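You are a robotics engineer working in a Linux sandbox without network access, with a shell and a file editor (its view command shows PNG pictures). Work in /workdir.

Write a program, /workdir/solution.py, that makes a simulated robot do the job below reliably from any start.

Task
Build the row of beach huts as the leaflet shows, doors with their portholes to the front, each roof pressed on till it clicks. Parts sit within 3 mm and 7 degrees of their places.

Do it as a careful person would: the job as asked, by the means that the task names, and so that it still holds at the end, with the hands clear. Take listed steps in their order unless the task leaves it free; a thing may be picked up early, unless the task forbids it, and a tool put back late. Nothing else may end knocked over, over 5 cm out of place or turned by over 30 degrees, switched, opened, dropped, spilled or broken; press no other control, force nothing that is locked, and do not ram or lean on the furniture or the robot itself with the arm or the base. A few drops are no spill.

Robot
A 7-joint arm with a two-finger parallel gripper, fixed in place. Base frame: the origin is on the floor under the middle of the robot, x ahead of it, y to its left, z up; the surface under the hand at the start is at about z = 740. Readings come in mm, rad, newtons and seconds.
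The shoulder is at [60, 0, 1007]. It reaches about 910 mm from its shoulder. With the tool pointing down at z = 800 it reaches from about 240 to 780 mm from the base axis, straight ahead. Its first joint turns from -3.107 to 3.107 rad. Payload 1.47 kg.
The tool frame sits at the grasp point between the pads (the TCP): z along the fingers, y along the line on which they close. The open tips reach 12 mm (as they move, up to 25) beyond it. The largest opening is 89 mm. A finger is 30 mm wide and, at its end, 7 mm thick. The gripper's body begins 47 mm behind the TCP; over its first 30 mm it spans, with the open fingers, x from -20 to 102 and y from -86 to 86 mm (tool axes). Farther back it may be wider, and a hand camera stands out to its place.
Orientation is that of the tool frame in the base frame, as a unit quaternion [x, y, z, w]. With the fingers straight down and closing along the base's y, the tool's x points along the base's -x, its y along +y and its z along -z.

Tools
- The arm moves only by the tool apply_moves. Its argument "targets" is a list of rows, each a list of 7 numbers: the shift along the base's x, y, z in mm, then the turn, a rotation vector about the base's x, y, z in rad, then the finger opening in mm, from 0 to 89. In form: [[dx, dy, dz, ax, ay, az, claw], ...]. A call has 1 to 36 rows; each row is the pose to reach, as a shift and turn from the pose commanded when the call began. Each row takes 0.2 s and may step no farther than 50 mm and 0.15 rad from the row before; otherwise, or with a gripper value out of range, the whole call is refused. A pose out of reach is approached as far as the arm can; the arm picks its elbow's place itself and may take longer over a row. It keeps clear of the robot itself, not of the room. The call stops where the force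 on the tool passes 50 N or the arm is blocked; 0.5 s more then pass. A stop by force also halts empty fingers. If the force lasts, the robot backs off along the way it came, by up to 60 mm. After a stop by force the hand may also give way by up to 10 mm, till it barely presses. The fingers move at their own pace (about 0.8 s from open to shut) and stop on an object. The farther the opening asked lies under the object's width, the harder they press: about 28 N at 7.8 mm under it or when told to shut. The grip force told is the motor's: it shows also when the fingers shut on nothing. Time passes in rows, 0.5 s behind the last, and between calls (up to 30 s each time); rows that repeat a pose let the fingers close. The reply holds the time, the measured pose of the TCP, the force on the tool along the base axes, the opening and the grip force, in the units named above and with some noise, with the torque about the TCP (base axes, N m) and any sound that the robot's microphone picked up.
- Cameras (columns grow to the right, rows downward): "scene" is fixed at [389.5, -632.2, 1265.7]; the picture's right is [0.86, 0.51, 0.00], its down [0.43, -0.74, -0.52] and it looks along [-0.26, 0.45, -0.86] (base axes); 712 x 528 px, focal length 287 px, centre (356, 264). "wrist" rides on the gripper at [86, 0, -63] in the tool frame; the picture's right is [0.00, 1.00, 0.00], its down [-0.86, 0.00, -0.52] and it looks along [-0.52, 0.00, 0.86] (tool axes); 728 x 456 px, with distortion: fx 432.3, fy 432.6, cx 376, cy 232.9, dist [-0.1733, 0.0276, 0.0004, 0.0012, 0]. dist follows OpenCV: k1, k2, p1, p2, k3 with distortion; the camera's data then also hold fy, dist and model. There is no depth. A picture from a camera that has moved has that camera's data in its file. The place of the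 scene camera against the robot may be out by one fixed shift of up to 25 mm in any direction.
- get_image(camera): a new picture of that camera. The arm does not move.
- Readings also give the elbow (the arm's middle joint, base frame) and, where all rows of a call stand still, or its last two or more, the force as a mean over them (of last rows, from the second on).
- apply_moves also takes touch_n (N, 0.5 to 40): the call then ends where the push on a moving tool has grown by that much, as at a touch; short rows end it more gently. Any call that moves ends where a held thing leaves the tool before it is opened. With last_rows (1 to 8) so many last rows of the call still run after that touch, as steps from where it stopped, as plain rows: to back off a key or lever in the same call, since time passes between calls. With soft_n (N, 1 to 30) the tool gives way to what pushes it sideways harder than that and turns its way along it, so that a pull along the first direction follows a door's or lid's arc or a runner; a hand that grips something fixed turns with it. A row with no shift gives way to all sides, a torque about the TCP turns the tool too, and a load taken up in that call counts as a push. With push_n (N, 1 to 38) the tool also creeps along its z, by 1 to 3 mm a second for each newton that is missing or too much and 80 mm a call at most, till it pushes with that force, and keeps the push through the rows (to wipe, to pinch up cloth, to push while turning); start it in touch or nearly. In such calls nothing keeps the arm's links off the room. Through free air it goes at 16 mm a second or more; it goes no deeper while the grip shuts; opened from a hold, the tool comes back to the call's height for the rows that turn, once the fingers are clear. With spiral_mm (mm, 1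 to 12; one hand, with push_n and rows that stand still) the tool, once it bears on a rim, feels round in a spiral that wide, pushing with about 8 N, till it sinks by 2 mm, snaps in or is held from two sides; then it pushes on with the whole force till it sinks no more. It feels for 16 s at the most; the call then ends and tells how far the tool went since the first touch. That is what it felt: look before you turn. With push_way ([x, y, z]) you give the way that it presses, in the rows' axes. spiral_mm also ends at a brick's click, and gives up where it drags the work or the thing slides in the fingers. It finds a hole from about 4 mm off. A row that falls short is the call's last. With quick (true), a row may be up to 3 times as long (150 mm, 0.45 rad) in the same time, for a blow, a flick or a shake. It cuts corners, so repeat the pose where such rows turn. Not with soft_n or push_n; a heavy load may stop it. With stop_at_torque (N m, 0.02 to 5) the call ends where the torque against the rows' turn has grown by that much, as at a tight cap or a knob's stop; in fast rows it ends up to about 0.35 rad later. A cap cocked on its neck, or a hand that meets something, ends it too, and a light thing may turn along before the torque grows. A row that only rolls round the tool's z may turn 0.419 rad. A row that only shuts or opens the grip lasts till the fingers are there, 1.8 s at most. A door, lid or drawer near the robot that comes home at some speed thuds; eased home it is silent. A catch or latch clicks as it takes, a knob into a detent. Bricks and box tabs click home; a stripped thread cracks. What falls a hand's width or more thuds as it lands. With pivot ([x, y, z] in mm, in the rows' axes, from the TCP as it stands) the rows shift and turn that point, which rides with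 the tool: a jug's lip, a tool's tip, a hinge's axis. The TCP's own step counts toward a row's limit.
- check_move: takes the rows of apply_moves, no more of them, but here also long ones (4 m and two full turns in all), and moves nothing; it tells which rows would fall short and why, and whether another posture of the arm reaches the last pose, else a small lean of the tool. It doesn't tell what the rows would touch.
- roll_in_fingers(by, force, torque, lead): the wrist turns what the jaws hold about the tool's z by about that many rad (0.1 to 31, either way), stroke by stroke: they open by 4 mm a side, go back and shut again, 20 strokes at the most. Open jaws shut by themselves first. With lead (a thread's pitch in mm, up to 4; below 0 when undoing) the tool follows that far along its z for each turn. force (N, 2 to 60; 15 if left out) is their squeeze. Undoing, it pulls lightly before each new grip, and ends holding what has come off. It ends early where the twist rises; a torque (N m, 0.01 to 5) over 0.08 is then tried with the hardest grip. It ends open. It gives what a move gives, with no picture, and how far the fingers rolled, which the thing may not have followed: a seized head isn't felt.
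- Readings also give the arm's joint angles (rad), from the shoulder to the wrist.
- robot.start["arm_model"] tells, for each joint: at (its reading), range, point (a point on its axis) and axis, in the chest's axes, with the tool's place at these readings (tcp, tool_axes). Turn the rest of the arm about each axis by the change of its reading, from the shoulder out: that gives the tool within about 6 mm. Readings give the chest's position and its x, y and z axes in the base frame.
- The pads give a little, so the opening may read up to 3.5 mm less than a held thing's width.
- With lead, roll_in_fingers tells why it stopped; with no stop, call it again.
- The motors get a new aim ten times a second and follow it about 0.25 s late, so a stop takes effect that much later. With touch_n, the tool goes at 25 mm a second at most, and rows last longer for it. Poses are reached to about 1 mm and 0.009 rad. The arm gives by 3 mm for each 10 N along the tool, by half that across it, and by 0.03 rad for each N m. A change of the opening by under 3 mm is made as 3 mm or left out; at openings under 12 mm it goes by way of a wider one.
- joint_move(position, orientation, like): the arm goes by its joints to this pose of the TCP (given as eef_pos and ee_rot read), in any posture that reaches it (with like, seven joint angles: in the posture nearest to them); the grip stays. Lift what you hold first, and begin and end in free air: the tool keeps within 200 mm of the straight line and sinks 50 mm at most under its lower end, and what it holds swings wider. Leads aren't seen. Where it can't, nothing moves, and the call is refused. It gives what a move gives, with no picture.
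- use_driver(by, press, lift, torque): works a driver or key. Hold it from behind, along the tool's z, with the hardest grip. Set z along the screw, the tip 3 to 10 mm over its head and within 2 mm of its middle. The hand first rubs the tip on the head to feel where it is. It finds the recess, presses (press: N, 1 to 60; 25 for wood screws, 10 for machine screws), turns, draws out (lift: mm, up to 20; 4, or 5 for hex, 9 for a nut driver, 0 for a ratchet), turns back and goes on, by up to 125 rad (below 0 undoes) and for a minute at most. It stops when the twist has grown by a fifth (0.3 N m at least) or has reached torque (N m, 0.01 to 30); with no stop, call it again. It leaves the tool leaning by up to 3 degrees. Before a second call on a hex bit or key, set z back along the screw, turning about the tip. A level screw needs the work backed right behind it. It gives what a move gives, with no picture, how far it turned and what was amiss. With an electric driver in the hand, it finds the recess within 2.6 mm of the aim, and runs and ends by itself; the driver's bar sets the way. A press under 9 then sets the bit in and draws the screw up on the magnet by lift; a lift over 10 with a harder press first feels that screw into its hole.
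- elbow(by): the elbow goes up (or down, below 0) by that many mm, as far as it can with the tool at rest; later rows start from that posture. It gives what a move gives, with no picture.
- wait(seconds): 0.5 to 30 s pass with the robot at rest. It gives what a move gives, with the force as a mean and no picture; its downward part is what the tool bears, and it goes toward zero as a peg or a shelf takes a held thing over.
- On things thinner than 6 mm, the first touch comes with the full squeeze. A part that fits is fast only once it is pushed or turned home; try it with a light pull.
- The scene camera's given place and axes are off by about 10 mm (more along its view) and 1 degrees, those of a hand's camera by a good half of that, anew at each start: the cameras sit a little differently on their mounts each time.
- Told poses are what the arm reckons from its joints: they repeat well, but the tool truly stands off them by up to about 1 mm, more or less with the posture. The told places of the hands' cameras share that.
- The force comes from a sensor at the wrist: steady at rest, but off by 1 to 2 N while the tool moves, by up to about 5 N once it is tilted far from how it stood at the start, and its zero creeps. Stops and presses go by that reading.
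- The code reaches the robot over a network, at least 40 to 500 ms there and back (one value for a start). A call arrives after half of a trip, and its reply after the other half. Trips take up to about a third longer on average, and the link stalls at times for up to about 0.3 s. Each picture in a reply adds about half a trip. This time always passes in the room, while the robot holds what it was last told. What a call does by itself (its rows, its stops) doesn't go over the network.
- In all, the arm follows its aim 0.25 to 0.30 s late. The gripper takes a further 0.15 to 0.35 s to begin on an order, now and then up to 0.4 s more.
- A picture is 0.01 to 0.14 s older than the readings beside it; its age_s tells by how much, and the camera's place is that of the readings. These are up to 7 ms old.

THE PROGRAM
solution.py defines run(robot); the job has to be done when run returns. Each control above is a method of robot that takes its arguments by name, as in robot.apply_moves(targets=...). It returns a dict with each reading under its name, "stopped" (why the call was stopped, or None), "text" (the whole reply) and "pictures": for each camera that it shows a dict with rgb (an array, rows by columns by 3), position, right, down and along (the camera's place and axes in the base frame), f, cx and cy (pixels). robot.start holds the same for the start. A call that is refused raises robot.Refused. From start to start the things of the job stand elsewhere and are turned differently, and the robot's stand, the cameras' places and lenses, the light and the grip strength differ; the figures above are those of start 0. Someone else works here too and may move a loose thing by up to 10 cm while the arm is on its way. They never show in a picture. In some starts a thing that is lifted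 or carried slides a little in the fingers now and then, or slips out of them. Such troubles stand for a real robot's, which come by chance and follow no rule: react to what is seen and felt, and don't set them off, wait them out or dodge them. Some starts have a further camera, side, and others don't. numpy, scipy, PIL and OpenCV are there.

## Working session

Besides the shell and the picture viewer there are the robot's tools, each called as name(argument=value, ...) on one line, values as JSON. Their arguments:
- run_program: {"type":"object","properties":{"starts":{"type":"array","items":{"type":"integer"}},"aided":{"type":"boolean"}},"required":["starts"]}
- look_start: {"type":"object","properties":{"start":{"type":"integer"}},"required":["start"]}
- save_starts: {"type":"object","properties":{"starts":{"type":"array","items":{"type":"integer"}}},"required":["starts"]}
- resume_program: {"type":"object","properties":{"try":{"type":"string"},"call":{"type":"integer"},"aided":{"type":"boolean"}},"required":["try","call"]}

Start 0 reads:
clock: 0.0
eef_pos: [240.5, -475.3, 1067.8]
ee_rot: [0.0, 1.0, 0.0, 0.0]
force: [0.2, -0.1, 0.1]
moment: [0.02, 0.03, 0.0]
gripper_width: 88.8
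grip_force: 0.1
joint angles: [-1.197, 0.101, -0.01, 1.632, 0.0, 1.408, 1.934]
elbow: [88.9, -75.9, 1292.9]
chest position: [-0.1, -0.1, 1007.0]
chest axes: [[1.0, -0.0002, 0.0], [0.0002, 1.0, 0.0], [0.0, 0.0, 1.0]]
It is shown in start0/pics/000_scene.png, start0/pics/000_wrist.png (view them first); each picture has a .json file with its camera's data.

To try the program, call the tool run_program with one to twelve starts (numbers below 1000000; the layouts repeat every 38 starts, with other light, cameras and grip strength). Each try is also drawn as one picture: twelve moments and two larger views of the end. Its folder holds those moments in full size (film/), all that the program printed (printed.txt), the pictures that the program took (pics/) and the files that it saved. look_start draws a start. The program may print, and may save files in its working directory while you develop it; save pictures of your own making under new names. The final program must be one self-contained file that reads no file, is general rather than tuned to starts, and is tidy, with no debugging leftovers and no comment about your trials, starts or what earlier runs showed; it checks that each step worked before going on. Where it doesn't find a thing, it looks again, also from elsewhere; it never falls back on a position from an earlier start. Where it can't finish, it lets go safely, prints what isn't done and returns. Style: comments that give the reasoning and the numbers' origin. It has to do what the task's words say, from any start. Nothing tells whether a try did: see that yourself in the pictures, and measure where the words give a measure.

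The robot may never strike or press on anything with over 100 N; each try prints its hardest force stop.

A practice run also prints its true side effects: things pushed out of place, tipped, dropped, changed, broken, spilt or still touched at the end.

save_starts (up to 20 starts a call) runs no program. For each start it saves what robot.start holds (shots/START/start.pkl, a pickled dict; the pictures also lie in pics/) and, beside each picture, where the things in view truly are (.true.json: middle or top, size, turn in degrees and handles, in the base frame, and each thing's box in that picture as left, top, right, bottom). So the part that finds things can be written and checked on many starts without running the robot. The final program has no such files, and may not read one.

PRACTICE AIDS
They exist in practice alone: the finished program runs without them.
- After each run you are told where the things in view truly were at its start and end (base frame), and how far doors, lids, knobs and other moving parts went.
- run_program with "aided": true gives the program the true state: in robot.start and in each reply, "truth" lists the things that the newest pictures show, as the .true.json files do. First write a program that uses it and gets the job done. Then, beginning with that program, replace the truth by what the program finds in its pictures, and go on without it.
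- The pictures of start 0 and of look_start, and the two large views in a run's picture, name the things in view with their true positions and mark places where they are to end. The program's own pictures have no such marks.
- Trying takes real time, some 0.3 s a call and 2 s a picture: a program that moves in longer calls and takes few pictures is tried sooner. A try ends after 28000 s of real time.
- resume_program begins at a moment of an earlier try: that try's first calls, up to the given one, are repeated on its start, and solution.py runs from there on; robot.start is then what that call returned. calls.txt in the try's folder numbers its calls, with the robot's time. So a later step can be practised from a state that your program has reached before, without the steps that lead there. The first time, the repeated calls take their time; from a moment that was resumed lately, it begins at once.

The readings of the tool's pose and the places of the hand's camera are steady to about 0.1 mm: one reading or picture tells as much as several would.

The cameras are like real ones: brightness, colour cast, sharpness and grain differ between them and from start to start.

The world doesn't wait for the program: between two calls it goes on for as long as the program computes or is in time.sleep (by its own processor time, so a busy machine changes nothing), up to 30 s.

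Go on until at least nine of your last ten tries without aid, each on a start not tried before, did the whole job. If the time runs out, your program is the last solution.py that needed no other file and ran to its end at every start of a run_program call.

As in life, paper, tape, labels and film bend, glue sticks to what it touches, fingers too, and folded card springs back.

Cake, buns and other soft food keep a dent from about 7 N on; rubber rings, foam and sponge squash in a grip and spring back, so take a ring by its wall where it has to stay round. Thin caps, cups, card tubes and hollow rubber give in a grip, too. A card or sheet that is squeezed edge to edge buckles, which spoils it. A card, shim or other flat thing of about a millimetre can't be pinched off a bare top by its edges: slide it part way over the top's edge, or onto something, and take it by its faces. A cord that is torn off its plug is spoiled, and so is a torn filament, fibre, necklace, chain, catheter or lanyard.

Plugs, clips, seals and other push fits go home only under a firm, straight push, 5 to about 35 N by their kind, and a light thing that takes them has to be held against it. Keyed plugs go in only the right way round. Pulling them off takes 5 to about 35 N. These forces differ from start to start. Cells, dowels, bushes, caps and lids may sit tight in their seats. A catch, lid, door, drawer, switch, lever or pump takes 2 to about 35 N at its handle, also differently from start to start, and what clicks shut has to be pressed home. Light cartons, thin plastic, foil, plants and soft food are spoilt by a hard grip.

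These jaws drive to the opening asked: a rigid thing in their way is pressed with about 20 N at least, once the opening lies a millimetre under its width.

```bash
cd /workdir; ls -laR . | head -50; cat start0/pics/*.json; nproc; free -g; python3 -c "import numpy, scipy, cv2, PIL; print(numpy.__version__, scipy.__version__, cv2.__version__, PIL.__version__)"; python3 --version
```

```text
.:
total 16
drwxr-xr-x  4 agent agent 4096 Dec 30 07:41 .
drwxr-xr-x 22 root  root  4096 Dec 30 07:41 ..
drwxr-xr-x  2 agent agent 4096 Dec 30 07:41 pics
drwxr-xr-x  3 agent agent 4096 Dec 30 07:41 start0

./pics:
total 8
drwxr-xr-x 2 agent agent 4096 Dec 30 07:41 .
drwxr-xr-x 4 agent agent 4096 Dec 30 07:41 ..

./start0:
total 12
drwxr-xr-x 3 agent agent 4096 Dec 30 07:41 .
drwxr-xr-x 4 agent agent 4096 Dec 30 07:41 ..
drwxr-xr-x 2 agent agent 4096 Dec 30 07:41 pics

./start0/pics:
total 1108
drwxr-xr-x 2 agent agent   4096 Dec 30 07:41 .
drwxr-xr-x 3 agent agent   4096 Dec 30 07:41 ..
-rw-r--r-- 1 agent agent    193 Jan  1  1970 000_scene.json
-rw-r--r-- 1 agent agent 641650 Jan  1  1970 000_scene.png
-rw-r--r-- 1 agent agent    266 Jan  1  1970 000_wrist.json
-rw-r--r-- 1 agent agent 474022 Jan  1  1970 000_wrist.png
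{"position": [389.5, -632.2, 1265.7], "right": [0.8627, 0.5057, 0.0], "down": [0.4328, -0.7385, -0.517], "along": [-0.2614, 0.446, -0.856], "f": 286.9, "cx": 356.0, "cy": 264.0, "age_s": 0.097}{"position": [154.0, -474.6, 1130.9], "right": [-0.0002, 1.0, 0.0], "down": [0.8553, 0.0001, 0.518], "along": [0.518, 0.0003, -0.8553], "f": 432.3, "cx": 376.0, "cy": 232.9, "fy": 432.6, "dist": [-0.1733, 0.0276, 0.0004, 0.0012, 0], "model": "radial", "age_s": 0.11}2
               total        used        free      shared  buff/cache   available
Mem:               3           0           3           0           0           3
Swap:              0           0           0
2.3.5 1.16.1 4.12.0 12.3.0
Python 3.13.15
```

View /workdir/start0/pics/000_scene.png

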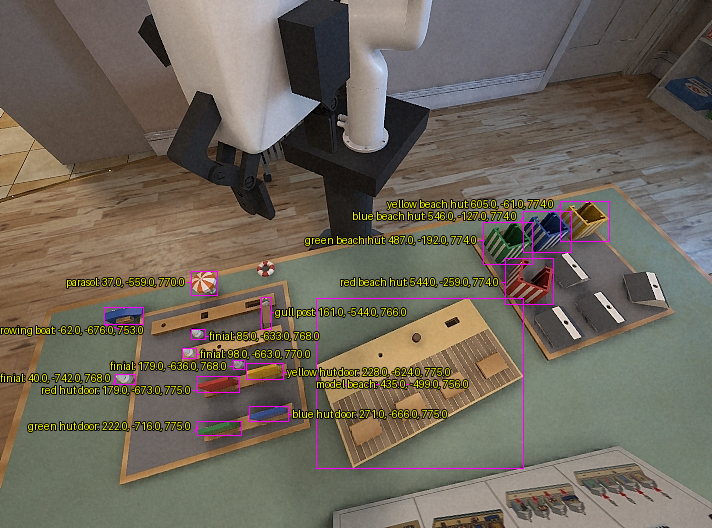

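View /workdir/start0/pics/000_wrist.png

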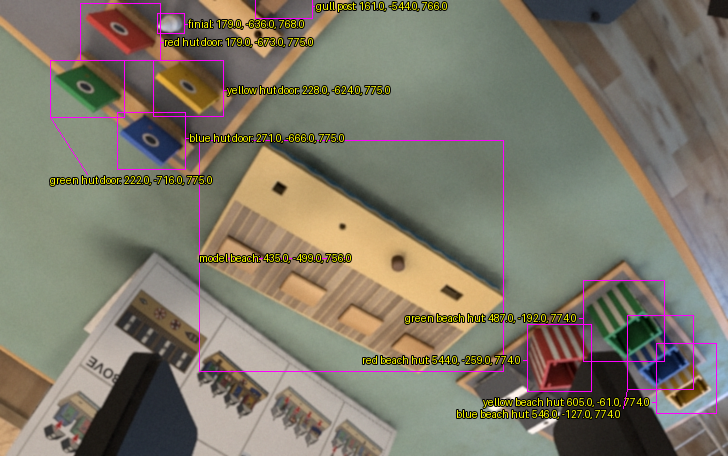

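save_starts(starts=[0,1,2,3,4,5,6,7,8,9,10,11,12,13,14,15,16,17,18,19])

```text
shots/0: start.pkl, pics/000_scene.true.json, pics/000_wrist.true.json
shots/1: start.pkl, pics/000_scene.true.json, pics/000_wrist.true.json, pics/000_side.true.json
shots/2: start.pkl, pics/000_scene.true.json, pics/000_wrist.true.json
shots/3: start.pkl, pics/000_scene.true.json, pics/000_wrist.true.json
shots/4: start.pkl, pics/000_scene.true.json, pics/000_wrist.true.json, pics/000_side.true.json
shots/5: start.pkl, pics/000_scene.true.json, pics/000_wrist.true.json
shots/6: start.pkl, pics/000_scene.true.json, pics/000_wrist.true.json, pics/000_side.true.json
shots/7: start.pkl, pics/000_scene.true.json, pics/000_wrist.true.json, pics/000_side.true.json
shots/8: start.pkl, pics/000_scene.true.json, pics/000_wrist.true.json, pics/000_side.true.json
shots/9: start.pkl, pics/000_scene.true.json, pics/000_wrist.true.json, pics/000_side.true.json
shots/10: start.pkl, pics/000_scene.true.json, pics/000_wrist.true.json, pics/000_side.true.json
shots/11: start.pkl, pics/000_scene.true.json, pics/000_wrist.true.json, pics/000_side.true.json
shots/12: start.pkl, pics/000_scene.true.json, pics/000_wrist.true.json, pics/000_side.true.json
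shots/13: start.pkl, pics/000_scene.true.json, pics/000_wrist.true.json, pics/000_side.true.json
shots/14: start.pkl, pics/000_scene.true.json, pics/000_wrist.true.json
shots/15: start.pkl, pics/000_scene.true.json, pics/000_wrist.true.json, pics/000_side.true.json
shots/16: start.pkl, pics/000_scene.true.json, pics/000_wrist.true.json, pics/000_side.true.json
shots/17: start.pkl, pics/000_scene.true.json, pics/000_wrist.true.json, pics/000_side.true.json
shots/18: start.pkl, pics/000_scene.true.json, pics/000_wrist.true.json, pics/000_side.true.json
shots/19: start.pkl, pics/000_scene.true.json, pics/000_wrist.true.json, pics/000_side.true.json
```

look_start(start=1)

```text
clock: 0.0
eef_pos: [293.7, -348.4, 1063.6]
ee_rot: [0.0, 1.0, 0.0, 0.0]
force: [-0.1, -0.1, -0.1]
moment: [0.01, -0.01, 0.0]
gripper_width: 88.8
grip_force: 0.0
joint angles: [-0.969, -0.202, -0.01, 1.979, -0.002, 1.365, 2.162]
elbow: [54.9, 6.0, 1305.0]
chest position: [0.0, 0.1, 1007.1]
chest axes: [[1.0, 0.0, 0.0], [0.0, 1.0, 0.0], [0.0, 0.0, 1.0]]
pictures: runs/002_start1/pics/000_scene.png, runs/002_start1/pics/000_wrist.png, runs/002_start1/pics/000_side.png
```

save_starts(starts=[20,21,22,23,24,25,26,27,28,29,30,31,32,33,34,35,36,37])

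```text
shots/20: start.pkl, pics/000_scene.true.json, pics/000_wrist.true.json, pics/000_side.true.json
shots/21: start.pkl, pics/000_scene.true.json, pics/000_wrist.true.json, pics/000_side.true.json
shots/22: start.pkl, pics/000_scene.true.json, pics/000_wrist.true.json, pics/000_side.true.json
shots/23: start.pkl, pics/000_scene.true.json, pics/000_wrist.true.json
shots/24: start.pkl, pics/000_scene.true.json, pics/000_wrist.true.json
shots/25: start.pkl, pics/000_scene.true.json, pics/000_wrist.true.json
shots/26: start.pkl, pics/000_scene.true.json, pics/000_wrist.true.json
shots/27: start.pkl, pics/000_scene.true.json, pics/000_wrist.true.json
shots/28: start.pkl, pics/000_scene.true.json, pics/000_wrist.true.json
shots/29: start.pkl, pics/000_scene.true.json, pics/000_wrist.true.json
shots/30: start.pkl, pics/000_scene.true.json, pics/000_wrist.true.json, pics/000_side.true.json
shots/31: start.pkl, pics/000_scene.true.json, pics/000_wrist.true.json, pics/000_side.true.json
shots/32: start.pkl, pics/000_scene.true.json, pics/000_wrist.true.json
shots/33: start.pkl, pics/000_scene.true.json, pics/000_wrist.true.json
shots/34: start.pkl, pics/000_scene.true.json, pics/000_wrist.true.json, pics/000_side.true.json
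shots/35: start.pkl, pics/000_scene.true.json, pics/000_wrist.true.json, pics/000_side.true.json
shots/36: start.pkl, pics/000_scene.true.json, pics/000_wrist.true.json
shots/37: start.pkl, pics/000_scene.true.json, pics/000_wrist.true.json, pics/000_side.true.json
```

```bash
cd /workdir; ls shots/1 shots/1/pics; cat shots/0/pics/000_scene.true.json; echo; python3 -c "
import pickle
d=pickle.load(open('shots/1/start.pkl','rb'))
for k,v in d.items():
    if k=='pictures':
        for c,p in v.items():
            print(c,{a:(b if a!='rgb' else b.shape) for a,b in p.items()})
    else: print(k,v)
"
```

```text
shots/1:
pics
start.pkl

shots/1/pics:
000_scene.json
000_scene.png
000_scene.true.json
000_side.json
000_side.png
000_side.true.json
000_wrist.json
000_wrist.png
000_wrist.true.json
{"time_s": 0.0, "things": [{"name": "model beach", "centre": [435.0, -499.0, 756.0], "size": [296.0, 150.0, 32.0], "yaw": -126.0, "tilt": 0, "foot_top_z": [740.0, 772.0], "box": [316, 298, 523, 468]}, {"name": "red beach hut", "centre": [544.0, -259.0, 774.0], "size": [52.0, 52.0, 52.0], "yaw": -176.0, "tilt": 0, "foot_top_z": [748.0, 800.0], "box": [505, 258, 553, 304]}, {"name": "yellow hut door", "centre": [228.0, -624.0, 775.0], "size": [43.0, 5.0, 51.0], "yaw": -135.0, "tilt": 0, "foot_top_z": [750.0, 801.0], "box": [246, 363, 283, 379]}, {"name": "finial", "centre": [40.0, -742.0, 768.0], "size": [13.0, 13.0, 40.0], "yaw": 86.0, "tilt": 0, "foot_top_z": [748.0, 788.0], "box": [115, 374, 135, 384]}, {"name": "yellow beach hut", "centre": [605.0, -61.0, 774.0], "size": [52.0, 52.0, 52.0], "yaw": -132.0, "tilt": 0, "foot_top_z": [748.0, 800.0], "box": [560, 201, 609, 241]}, {"name": "blue hut door", "centre": [271.0, -666.0, 775.0], "size": [43.0, 5.0, 51.0], "yaw": -135.0, "tilt":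 0, "foot_top_z": [750.0, 801.0], "box": [249, 406, 288, 421]}, {"name": "finial", "centre": [179.0, -636.0, 768.0], "size": [13.0, 13.0, 40.0], "yaw": 55.0, "tilt": 0, "foot_top_z": [748.0, 788.0], "box": [233, 360, 244, 369]}, {"name": "green beach hut", "centre": [487.0, -192.0, 774.0], "size": [52.0, 52.0, 52.0], "yaw": -132.0, "tilt": 0, "foot_top_z": [748.0, 800.0], "box": [483, 222, 532, 264]}, {"name": "red hut door", "centre": [179.0, -673.0, 775.0], "size": [43.0, 5.0, 51.0], "yaw": -135.0, "tilt": 0, "foot_top_z": [750.0, 801.0], "box": [197, 376, 239, 392]}, {"name": "finial", "centre": [85.0, -633.0, 768.0], "size": [13.0, 13.0, 40.0], "yaw": -26.0, "tilt": 0, "foot_top_z": [748.0, 788.0], "box": [191, 329, 205, 339]}, {"name": "blue beach hut", "centre": [546.0, -127.0, 774.0], "size": [52.0, 52.0, 52.0], "yaw": -132.0, "tilt": 0, "foot_top_z": [748.0, 800.0], "box": [523, 211, 571, 252]}, {"name": "green hut door", "centre": [222.0, -716.0, 775.0], "size": [43.0, 5.0, 51.0], "yaw": -135.0, "tilt": 0, "foot_top_z": [750.0, 801.0], "box": [197, 421, 241, 435]}, {"name": "finial", "centre": [98.0, -663.0, 770.0], "size": [13.0, 13.0, 40.0], "yaw": -135.0, "tilt": 0, "foot_top_z": [750.0, 790.0], "box": [182, 348, 196, 358]}, {"name": "rowing boat", "centre": [-62.0, -676.0, 753.0], "size": [59.0, 27.0, 22.0], "yaw": 43.0, "tilt": 90, "foot_top_z": [739.0, 768.0], "box": [104, 307, 143, 324]}, {"name": "gull post", "centre": [161.0, -544.0, 766.0], "size": [27.0, 14.0, 56.0], "yaw": 2.0, "tilt": 72, "foot_top_z": [742.0, 789.0], "box": [261, 297, 271, 329]}, {"name": "parasol", "centre": [37.0, -559.0, 770.0], "size": [40.0, 40.0, 61.0], "yaw": 136.0, "tilt": 0, "foot_top_z": [740.0, 801.0], "box": [191, 271, 217, 295]}]}
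stopped None
text clock: 0.0
eef_pos: [293.7, -348.4, 1063.6]
ee_rot: [0.0, 1.0, 0.0, 0.0]
force: [-0.1, -0.1, -0.1]
moment: [0.01, -0.01, 0.0]
gripper_width: 88.8
grip_force: 0.0
joint angles: [-0.969, -0.202, -0.01, 1.979, -0.002, 1.365, 2.162]
elbow: [54.9, 6.0, 1305.0]
chest position: [0.0, 0.1, 1007.1]
chest axes: [[1.0, 0.0, 0.0], [0.0, 1.0, 0.0], [0.0, 0.0, 1.0]]
clock 0.0
eef_pos [293.7, -348.4, 1063.6]
ee_rot [0.0, 1.0, 0.0, 0.0]
force [-0.1, -0.1, -0.1]
moment [0.01, -0.01, 0.0]
gripper_width 88.8
grip_force 0.0
joint angles [-0.969, -0.202, -0.01, 1.979, -0.002, 1.365, 2.162]
elbow [54.9, 6.0, 1305.0]
chest position [0.0, 0.1, 1007.1]
chest axes [[1.0, 0.0, 0.0], [0.0, 1.0, 0.0], [0.0, 0.0, 1.0]]
scene {'position': array([ 227.9, -496.9, 1421.8]), 'right': array([ 0.3582, -0.9336,  0.    ]), 'down': array([-0.9126, -0.3501, -0.2112]), 'along': array([ 0.1972,  0.0757, -0.9774]), 'f': 298.0, 'cx': 356.0, 'cy': 264.0, 'age_s': 0.123, 'rgb': (528, 712, 3)}
wrist {'position': array([ 207.3, -349.1, 1127. ]), 'right': array([-0.0022,  1.    , -0.0013]), 'down': array([0.8571, 0.0026, 0.5152]), 'along': array([ 5.152e-01,  1.000e-04, -8.571e-01]), 'f': 432.3, 'cx': 376.0, 'cy': 232.9, 'fy': 432.6, 'dist': array([-0.1733,  0.0276,  0.0004,  0.0012,  0.    ]), 'model': 'radial', 'age_s': 0.12, 'rgb': (456, 728, 3)}
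side {'position': array([2478.9,  914.7, 2215.9]), 'right': array([-0.5115,  0.8593,  0.    ]), 'down': array([ 0.4267,  0.254 , -0.868 ]), 'along': array([-0.7459, -0.444 , -0.4966]), 'f': 520.4, 'cx': 314.8, 'cy': 207.1, 'fy': 521.0, 'dist': array([-0.0707,  0.0204,  0.0008,  0.0001,  0.    ]), 'model': 'radial', 'age_s': 0.121, 'rgb': (416, 624, 3)}
arm_model {'at': [-0.96866, -0.20246, -0.00977, 1.97938, -0.00209, 1.36485, 2.16334], 'range': [[-3.05433, 3.05433], [-2.02458, 2.05949], [-3.05433, 3.05433], [-0.05236, 3.15905], [-3.05433, 3.05433], [-1.65806, 3.10669], [-3.05433, 3.05433]], 'point': [[60.0, 0.0, 0.0], [60.0, 0.0, 0.0], [26.6, 48.6, 287.0], [55.3, 5.9, 297.6], [251.4, -285.4, 303.3], [251.4, -285.4, 303.3], [293.9, -348.4, 206.3]], 'axis': [[0.0, 0.0, 1.0], [0.8242, 0.5664, 0.0], [-0.1139, 0.1657, 0.9796], [0.8295, 0.5585, 0.002], [0.547, -0.8117, -0.2047], [0.8293, 0.5589, -0.0001], [-0.0002, 0.0001, -1.0]], 'slides': [False, False, False, False, False, False, False], 'tcp': [293.9, -348.4, 56.5], 'tool_axes': [[-1.0, -0.0005, 0.0002], [-0.0005, 1.0, 0.0001], [-0.0002, 0.0001, -1.0]]}
```

View /workdir/runs/002_start1/pics/000_scene.png

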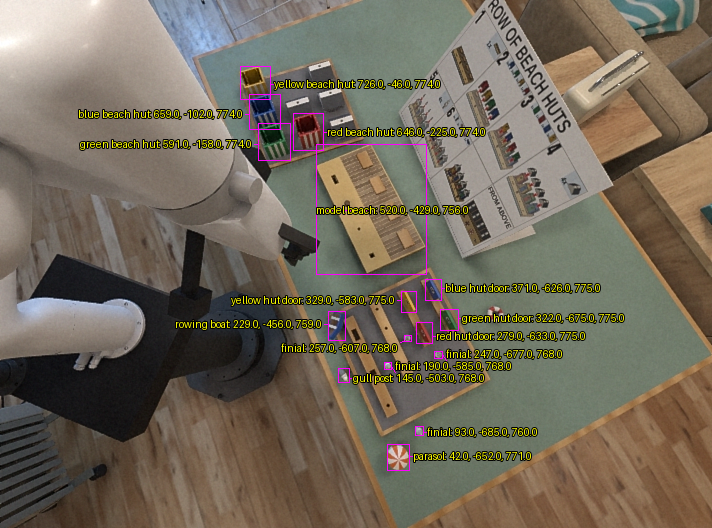

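View /workdir/runs/002_start1/pics/000_side.png

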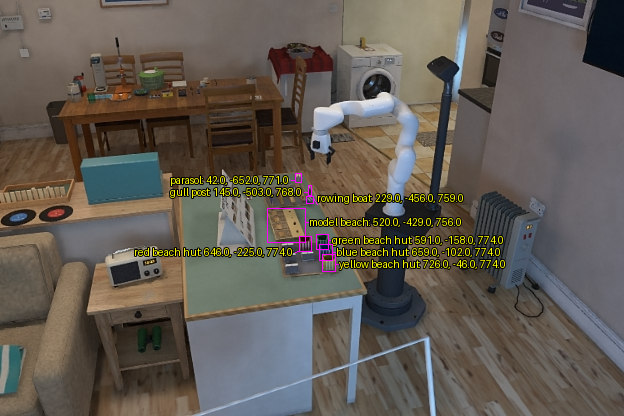

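View /workdir/runs/002_start1/pics/000_wrist.png

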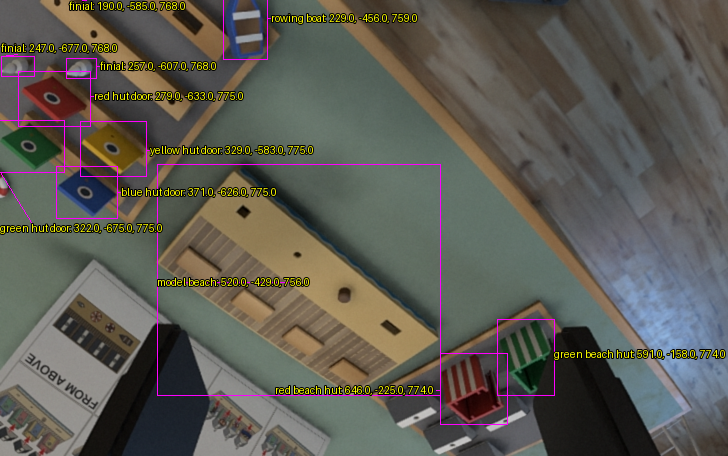

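```bash
cd /workdir; cat > /tmp/t.py <<'E'
import json,glob,pickle
for s in range(38):
    th={}
    for f in sorted(glob.glob(f'shots/{s}/pics/*.true.json')):
        for t in json.load(open(f))['things']:
            th[(t['name'],tuple(t['centre']))]=t
    d=pickle.load(open(f'shots/{s}/start.pkl','rb'))
    print('==',s,d['eef_pos'],d['chest position'],d['arm_model']['point'][0],'scene',d['pictures']['scene']['position'],d['pictures']['scene']['f'],d['pictures']['scene']['rgb'].shape)
    if s<6:
      for k in sorted(th):
        t=th[k]; print('   ',t['name'],t['centre'],t['size'],t['yaw'],t['tilt'],t['foot_top_z'], {a:b for a,b in t.items() if a not in ('name','centre','size','yaw','tilt','foot_top_z','box')})
E
python3 /tmp/t.py
```

```text
== 0 [240.5, -475.3, 1067.8] [-0.1, -0.1, 1007.0] [60.0, 0.0, 0.0] scene [ 389.5 -632.2 1265.7] 286.9 (528, 712, 3)
    blue beach hut [546.0, -127.0, 774.0] [52.0, 52.0, 52.0] -132.0 0 [748.0, 800.0] {}
    blue hut door [271.0, -666.0, 775.0] [43.0, 5.0, 51.0] -135.0 0 [750.0, 801.0] {}
    finial [40.0, -742.0, 768.0] [13.0, 13.0, 40.0] 86.0 0 [748.0, 788.0] {}
    finial [85.0, -633.0, 768.0] [13.0, 13.0, 40.0] -26.0 0 [748.0, 788.0] {}
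    finial [98.0, -663.0, 770.0] [13.0, 13.0, 40.0] -135.0 0 [750.0, 790.0] {}
    finial [179.0, -636.0, 768.0] [13.0, 13.0, 40.0] 55.0 0 [748.0, 788.0] {}
    green beach hut [487.0, -192.0, 774.0] [52.0, 52.0, 52.0] -132.0 0 [748.0, 800.0] {}
    green hut door [222.0, -716.0, 775.0] [43.0, 5.0, 51.0] -135.0 0 [750.0, 801.0] {}
    gull post [161.0, -544.0, 766.0] [27.0, 14.0, 56.0] 2.0 72 [742.0, 789.0] {}
    model beach [435.0, -499.0, 756.0] [296.0, 150.0, 32.0] -126.0 0 [740.0, 772.0] {}
    parasol [37.0, -559.0, 770.0] [40.0, 40.0, 61.0] 136.0 0 [740.0, 801.0] {}
    red beach hut [544.0, -259.0, 774.0] [52.0, 52.0, 52.0] -176.0 0 [748.0, 800.0] {}
    red hut door [179.0, -673.0, 775.0] [43.0, 5.0, 51.0] -135.0 0 [750.0, 801.0] {}
    rowing boat [-62.0, -676.0, 753.0] [59.0, 27.0, 22.0] 43.0 90 [739.0, 768.0] {}
    yellow beach hut [605.0, -61.0, 774.0] [52.0, 52.0, 52.0] -132.0 0 [748.0, 800.0] {}
    yellow hut door [228.0, -624.0, 775.0] [43.0, 5.0, 51.0] -135.0 0 [750.0, 801.0] {}
== 1 [293.7, -348.4, 1063.6] [0.0, 0.1, 1007.1] [60.0, 0.0, 0.0] scene [ 227.9 -496.9 1421.8] 298.0 (528, 712, 3)
    blue beach hut [659.0, -102.0, 774.0] [52.0, 52.0, 52.0] -140.0 0 [748.0, 800.0] {}
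    blue hut door [371.0, -626.0, 775.0] [43.0, 5.0, 51.0] -135.0 0 [750.0, 801.0] {}
    finial [93.0, -685.0, 760.0] [13.0, 13.0, 40.0] 128.0 0 [740.0, 780.0] {}
    finial [190.0, -585.0, 768.0] [13.0, 13.0, 40.0] -51.0 0 [748.0, 788.0] {}
    finial [247.0, -677.0, 768.0] [13.0, 13.0, 40.0] 156.0 0 [748.0, 788.0] {}
    finial [257.0, -607.0, 768.0] [13.0, 13.0, 40.0] 85.0 0 [748.0, 788.0] {}
    green beach hut [591.0, -158.0, 774.0] [52.0, 52.0, 52.0] -140.0 0 [748.0, 800.0] {}
    green hut door [322.0, -675.0, 775.0] [43.0, 5.0, 51.0] -135.0 0 [750.0, 801.0] {}
    gull post [145.0, -503.0, 768.0] [27.0, 14.0, 56.0] 58.0 0 [740.0, 796.0] {}
    model beach [520.0, -429.0, 756.0] [296.0, 150.0, 32.0] -135.0 0 [740.0, 772.0] {}
    parasol [42.0, -652.0, 771.0] [40.0, 40.0, 61.0] 51.0 0 [740.0, 801.0] {}
    red beach hut [646.0, -225.0, 774.0] [52.0, 52.0, 52.0] -140.0 0 [748.0, 800.0] {}
    red hut door [279.0, -633.0, 775.0] [43.0, 5.0, 51.0] -135.0 0 [750.0, 801.0] {}
    rowing boat [229.0, -456.0, 759.0] [59.0, 27.0, 22.0] -178.0 37 [742.0, 776.0] {}
    yellow beach hut [726.0, -46.0, 774.0] [52.0, 52.0, 52.0] -140.0 0 [748.0, 800.0] {}
    yellow hut door [329.0, -583.0, 775.0] [43.0, 5.0, 51.0] -135.0 0 [750.0, 801.0] {}
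== 2 [314.3, -287.5, 1006.1] [0.1, -0.0, 1007.0] [60.0, 0.0, 0.0] scene [ 394.2 -487.6 1263.3] 309.1 (528, 712, 3)
    blue beach hut [520.0, 23.0, 774.0] [52.0, 52.0, 52.0] -140.0 0 [748.0, 800.0] {}
    blue hut door [265.0, -520.0, 775.0] [43.0, 5.0, 51.0] -135.0 0 [750.0, 801.0] {}
    finial [28.0, -638.0, 760.0] [13.0, 13.0, 40.0] 47.0 0 [740.0, 780.0] {}
    finial [128.0, -528.0, 768.0] [13.0, 13.0, 40.0] -20.0 0 [748.0, 788.0] {}
    finial [134.0, -426.0, 768.0] [13.0, 13.0, 40.0] -153.0 0 [748.0, 788.0] {}
    finial [182.0, -477.0, 768.0] [13.0, 13.0, 40.0] 81.0 0 [748.0, 788.0] {}
    green beach hut [453.0, -33.0, 774.0] [52.0, 52.0, 52.0] -140.0 0 [748.0, 800.0] {}
    green hut door [216.0, -569.0, 775.0] [43.0, 5.0, 51.0] -135.0 0 [750.0, 801.0] {}
    gull post [205.0, -656.0, 768.0] [27.0, 14.0, 56.0] 60.0 0 [740.0, 796.0] {}
    model beach [361.0, -296.0, 756.0] [296.0, 150.0, 32.0] -129.0 0 [740.0, 772.0] {}
    parasol [-21.0, -460.0, 770.0] [40.0, 40.0, 61.0] 178.0 0 [740.0, 801.0] {}
    red beach hut [509.0, -100.0, 774.0] [52.0, 52.0, 52.0] -140.0 0 [748.0, 800.0] {}
    red hut door [173.0, -527.0, 775.0] [43.0, 5.0, 51.0] -135.0 0 [750.0, 801.0] {}
    rowing boat [55.0, -581.0, 759.0] [59.0, 27.0, 22.0] -157.0 0 [748.0, 770.0] {}
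    yellow beach hut [587.0, 80.0, 774.0] [52.0, 52.0, 52.0] -140.0 0 [748.0, 800.0] {}
    yellow hut door [223.0, -477.0, 775.0] [43.0, 5.0, 51.0] -135.0 0 [750.0, 801.0] {}
== 3 [462.7, 16.3, 1001.5] [-0.1, 0.0, 1007.0] [60.0, 0.0, 0.0] scene [ 393.7 -490.2 1422.6] 313.8 (528, 712, 3)
    blue beach hut [615.0, 14.0, 774.0] [52.0, 52.0, 52.0] -139.0 0 [748.0, 800.0] {}
    blue hut door [336.0, -520.0, 775.0] [43.0, 5.0, 51.0] -135.0 0 [750.0, 801.0] {}
    finial [6.0, -502.0, 760.0] [13.0, 13.0, 40.0] 175.0 0 [740.0, 780.0] {}
    finial [147.0, -491.0, 768.0] [13.0, 13.0, 40.0] 102.0 0 [748.0, 788.0] {}
    finial [205.0, -454.0, 770.0] [13.0, 13.0, 40.0] 159.0 1 [750.0, 790.0] {}
    finial [226.0, -512.0, 768.0] [13.0, 13.0, 40.0] 60.0 0 [748.0, 788.0] {}
    green beach hut [548.0, -44.0, 774.0] [52.0, 52.0, 52.0] -139.0 0 [748.0, 800.0] {}
    green hut door [286.0, -569.0, 775.0] [43.0, 5.0, 51.0] -135.0 0 [750.0, 801.0] {}
    gull post [115.0, -394.0, 768.0] [27.0, 14.0, 56.0] -169.0 0 [740.0, 796.0] {}
    model beach [465.0, -318.0, 756.0] [296.0, 150.0, 32.0] -128.0 0 [740.0, 772.0] {}
    parasol [228.0, -612.0, 778.0] [40.0, 40.0, 61.0] 53.0 0 [748.0, 809.0] {}
    red beach hut [612.0, -122.0, 774.0] [52.0, 52.0, 52.0] -133.0 0 [748.0, 800.0] {}
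    red hut door [244.0, -527.0, 775.0] [43.0, 5.0, 51.0] -135.0 0 [750.0, 801.0] {}
    rowing boat [340.0, -610.0, 751.0] [59.0, 27.0, 22.0] 23.0 0 [740.0, 762.0] {}
    yellow beach hut [681.0, 71.0, 774.0] [52.0, 52.0, 52.0] -139.0 0 [748.0, 800.0] {}
    yellow hut door [293.0, -477.0, 775.0] [43.0, 5.0, 51.0] -135.0 0 [750.0, 801.0] {}
== 4 [449.0, -111.1, 1005.7] [0.0, -0.0, 1007.0] [60.0, 0.0, 0.0] scene [ 405.  -636.7 1423.5] 257.8 (528, 712, 3)
    blue beach hut [513.0, -65.0, 774.0] [52.0, 52.0, 52.0] -130.0 0 [748.0, 800.0] {}
    blue hut door [265.0, -590.0, 775.0] [43.0, 5.0, 51.0] -135.0 0 [750.0, 801.0] {}
    finial [15.0, -530.0, 768.0] [13.0, 13.0, 40.0] -166.0 0 [748.0, 788.0] {}
    finial [73.0, -573.0, 768.0] [13.0, 13.0, 40.0] 127.0 0 [748.0, 788.0] {}
    finial [104.0, -614.0, 768.0] [13.0, 13.0, 40.0] 144.0 0 [748.0, 788.0] {}
    finial [134.0, -515.0, 768.0] [13.0, 13.0, 40.0] 170.0 0 [748.0, 788.0] {}
    green beach hut [457.0, -133.0, 774.0] [52.0, 52.0, 52.0] -130.0 0 [748.0, 800.0] {}
    green hut door [216.0, -640.0, 775.0] [43.0, 5.0, 51.0] -135.0 0 [750.0, 801.0] {}
    gull post [13.0, -719.0, 768.0] [27.0, 14.0, 56.0] -174.0 0 [740.0, 796.0] {}
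    model beach [368.0, -374.0, 756.0] [296.0, 150.0, 32.0] -135.0 0 [740.0, 772.0] {}
    parasol [258.0, -665.0, 770.0] [40.0, 40.0, 61.0] 121.0 0 [740.0, 801.0] {}
    red beach hut [512.0, -195.0, 774.0] [52.0, 52.0, 52.0] 160.0 0 [748.0, 800.0] {}
    red hut door [173.0, -598.0, 775.0] [43.0, 5.0, 51.0] -135.0 0 [750.0, 801.0] {}
    rowing boat [-5.0, -657.0, 751.0] [59.0, 27.0, 22.0] 5.0 2 [739.0, 763.0] {}
    yellow beach hut [583.0, -14.0, 774.0] [52.0, 52.0, 52.0] 89.0 0 [748.0, 800.0] {}
    yellow hut door [223.0, -548.0, 775.0] [43.0, 5.0, 51.0] -135.0 0 [750.0, 801.0] {}
== 5 [161.1, -352.9, 987.0] [0.0, -0.0, 1007.0] [60.0, 0.0, 0.0] scene [ 390.4 -491.2 1263. ] 252.7 (528, 712, 3)
    blue beach hut [651.0, 61.0, 774.0] [52.0, 52.0, 52.0] -148.0 0 [748.0, 800.0] {}
    blue hut door [379.0, -479.0, 775.0] [43.0, 5.0, 51.0] -136.0 0 [750.0, 801.0] {}
    finial [190.0, -490.0, 768.0] [13.0, 13.0, 40.0] 86.0 0 [748.0, 788.0] {}
    finial [245.0, -504.0, 768.0] [13.0, 13.0, 40.0] 4.0 0 [748.0, 788.0] {}
    finial [258.0, -472.0, 768.0] [13.0, 13.0, 40.0] 135.0 0 [748.0, 788.0] {}
    finial [266.0, -614.0, 768.0] [13.0, 13.0, 40.0] -65.0 0 [748.0, 788.0] {}
    green beach hut [576.0, 14.0, 774.0] [52.0, 52.0, 52.0] -148.0 0 [748.0, 800.0] {}
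    green hut door [329.0, -528.0, 775.0] [43.0, 5.0, 51.0] -136.0 0 [750.0, 801.0] {}
    gull post [82.0, -506.0, 768.0] [27.0, 14.0, 56.0] 7.0 0 [740.0, 796.0] {}
    model beach [532.0, -319.0, 756.0] [296.0, 150.0, 32.0] -132.0 0 [740.0, 772.0] {}
    parasol [39.0, -469.0, 770.0] [40.0, 40.0, 61.0] 122.0 0 [740.0, 801.0] {}
    red beach hut [623.0, -59.0, 774.0] [52.0, 52.0, 52.0] -148.0 0 [748.0, 800.0] {}
    red hut door [287.0, -485.0, 775.0] [43.0, 5.0, 51.0] -136.0 0 [750.0, 801.0] {}
    rowing boat [386.0, -558.0, 751.0] [59.0, 27.0, 22.0] -29.0 37 [734.0, 768.0] {}
    yellow beach hut [716.0, 99.0, 774.0] [52.0, 52.0, 52.0] -162.0 0 [748.0, 800.0] {}
    yellow hut door [337.0, -436.0, 775.0] [43.0, 5.0, 51.0] -136.0 0 [750.0, 801.0] {}
== 6 [243.8, -473.4, 998.3] [0.1, 0.0, 1007.1] [60.0, 0.0, 0.0] scene [ 400.2  469.2 1274.2] 323.6 (528, 712, 3)
== 7 [374.0, -375.1, 1028.4] [-0.0, -0.1, 1006.8] [60.0, 0.0, 0.0] scene [ 392.4 -635.  1424.6] 339.9 (528, 712, 3)
== 8 [408.6, -230.5, 1054.7] [0.1, 0.1, 1006.9] [60.0, 0.0, 0.0] scene [ 227.6 -499.5 1261.6] 238.6 (528, 712, 3)
== 9 [183.2, -495.2, 1008.6] [0.0, -0.2, 1006.9] [60.0, 0.0, 0.0] scene [ 402.2  611.8 1288.7] 317.9 (528, 712, 3)
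== 10 [278.6, -239.3, 1085.4] [0.2, -0.1, 1006.8] [60.0, 0.0, 0.0] scene [ 401.7 -633.9 1424.3] 285.2 (528, 712, 3)
== 11 [271.3, -320.2, 1026.7] [-0.1, 0.0, 1007.1] [60.0, 0.0, 0.0] scene [ 417.8  479.1 1431.8] 267.5 (528, 712, 3)
== 12 [428.9, -173.8, 1020.5] [-0.3, 0.1, 1006.8] [60.0, 0.0, 0.0] scene [ 236.8  487.5 1266.8] 238.6 (528, 712, 3)
== 13 [246.0, -372.3, 1053.8] [0.1, -0.0, 1007.2] [60.0, 0.0, 0.0] scene [ 403.4 -638.7 1422.6] 340.4 (528, 712, 3)
== 14 [438.0, 305.5, 1026.6] [0.2, -0.1, 1006.8] [60.0, 0.0, 0.0] scene [  64.5  485.8 1426.4] 333.6 (528, 712, 3)
== 15 [460.7, -270.0, 1012.5] [-0.1, 0.0, 1007.2] [60.0, 0.0, 0.0] scene [ 398.1  469.4 1275.1] 344.9 (528, 712, 3)
== 16 [388.7, -48.4, 1077.5] [0.1, -0.1, 1007.1] [60.0, 0.0, 0.0] scene [  68.7 -492.6 1426.3] 305.7 (528, 712, 3)
== 17 [445.2, -226.0, 1034.1] [-0.1, 0.0, 1007.0] [60.0, 0.0, 0.0] scene [ 400.4 -633.  1424.7] 308.8 (528, 712, 3)
== 18 [203.9, -355.8, 1077.4] [-0.0, 0.1, 1006.9] [60.0, 0.0, 0.0] scene [ 394.4 -489.8 1422.6] 275.2 (528, 712, 3)
== 19 [288.0, -320.7, 1046.4] [-0.0, -0.2, 1007.0] [60.0, 0.0, 0.0] scene [ 394.8  470.2 1274.7] 295.7 (528, 712, 3)
== 20 [441.5, -140.2, 1030.3] [-0.0, 0.3, 1007.1] [60.0, 0.0, 0.0] scene [ 407.   477.1 1428.9] 344.6 (528, 712, 3)
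== 21 [409.6, -185.0, 1041.6] [-0.0, 0.0, 1006.8] [60.0, 0.0, 0.0] scene [ 406.3 -639.2 1422.9] 276.6 (528, 712, 3)
== 22 [232.0, -363.7, 998.6] [0.1, -0.1, 1006.9] [60.0, 0.0, 0.0] scene [ 212.8 -490.1 1422.8] 294.5 (528, 712, 3)
== 23 [457.6, -69.1, 1019.4] [0.0, 0.2, 1007.0] [60.0, 0.0, 0.0] scene [  71.3 -503.  1267.1] 238.6 (528, 712, 3)
== 24 [94.8, -495.0, 993.4] [-0.0, -0.1, 1007.2] [60.0, 0.0, 0.0] scene [ 397.6 -495.2 1421.2] 317.4 (528, 712, 3)
== 25 [238.7, -412.0, 1011.5] [0.0, 0.1, 1006.9] [60.0, 0.0, 0.0] scene [ 392.5 -635.  1264.6] 289.0 (528, 712, 3)
== 26 [94.1, -496.1, 1074.7] [-0.0, 0.1, 1007.0] [60.0, 0.0, 0.0] scene [ 414.6  472.3 1435.8] 268.0 (528, 712, 3)
== 27 [410.3, 341.8, 1070.8] [-0.1, -0.0, 1007.0] [60.0, 0.0, 0.0] scene [  67.5  496.3 1425.1] 287.5 (528, 712, 3)
== 28 [290.3, -416.9, 1030.9] [-0.1, -0.0, 1007.1] [60.0, 0.0, 0.0] scene [ 397.8 -634.4 1264.2] 277.6 (528, 712, 3)
== 29 [388.1, -235.3, 1071.0] [0.1, -0.2, 1007.0] [60.0, 0.0, 0.0] scene [ 399.3 -489.9 1422.2] 330.0 (528, 712, 3)
== 30 [46.6, -371.7, 1065.1] [-0.2, -0.1, 1007.0] [60.0, 0.0, 0.0] scene [ 397.8 -489.3 1422.4] 305.1 (528, 712, 3)
== 31 [436.6, -153.9, 1020.3] [0.2, -0.0, 1007.2] [60.0, 0.0, 0.0] scene [ 394.8 -634.4 1424.4] 298.8 (528, 712, 3)
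== 32 [440.1, -194.5, 993.6] [-0.0, -0.1, 1006.8] [60.0, 0.0, 0.0] scene [ 393.9 -632.2 1265.6] 260.2 (528, 712, 3)
== 33 [154.2, -431.7, 1059.1] [-0.1, -0.2, 1006.9] [60.0, 0.0, 0.0] scene [ 396.4 -634.8 1424.1] 321.5 (528, 712, 3)
== 34 [433.1, 199.2, 1036.1] [-0.1, 0.1, 1007.0] [60.0, 0.0, 0.0] scene [  60.4  626.7 1430. ] 354.8 (528, 712, 3)
== 35 [87.5, 345.9, 1074.9] [0.1, 0.1, 1007.1] [60.0, 0.0, 0.0] scene [ 227.3  497.6 1420.6] 268.3 (528, 712, 3)
== 36 [166.6, -454.2, 1077.7] [-0.0, -0.2, 1007.0] [60.0, 0.0, 0.0] scene [ 396.9 -636.  1423.6] 305.6 (528, 712, 3)
== 37 [81.7, -360.0, 1036.7] [0.0, -0.1, 1006.9] [60.0, 0.0, 0.0] scene [ 391.1 -632.4 1426.1] 306.4 (528, 712, 3)
```

```bash
cd /workdir; mkdir -p v; cat > /tmp/m.py <<'E'
import cv2,numpy as np
for k in range(0,38,6):
    ims=[]
    for s in range(k,k+6):
        im=cv2.imread(f'shots/{s%38}/pics/000_scene.png'); im=cv2.resize(im,(712,528))
        cv2.putText(im,str(s),(5,25),0,1,(0,255,255),2); ims.append(im)
    cv2.imwrite(f'v/m{k}.png',np.vstack([np.hstack(ims[:3]),np.hstack(ims[3:])]))
E
python3 /tmp/m.py
```

```text
(no output)
```

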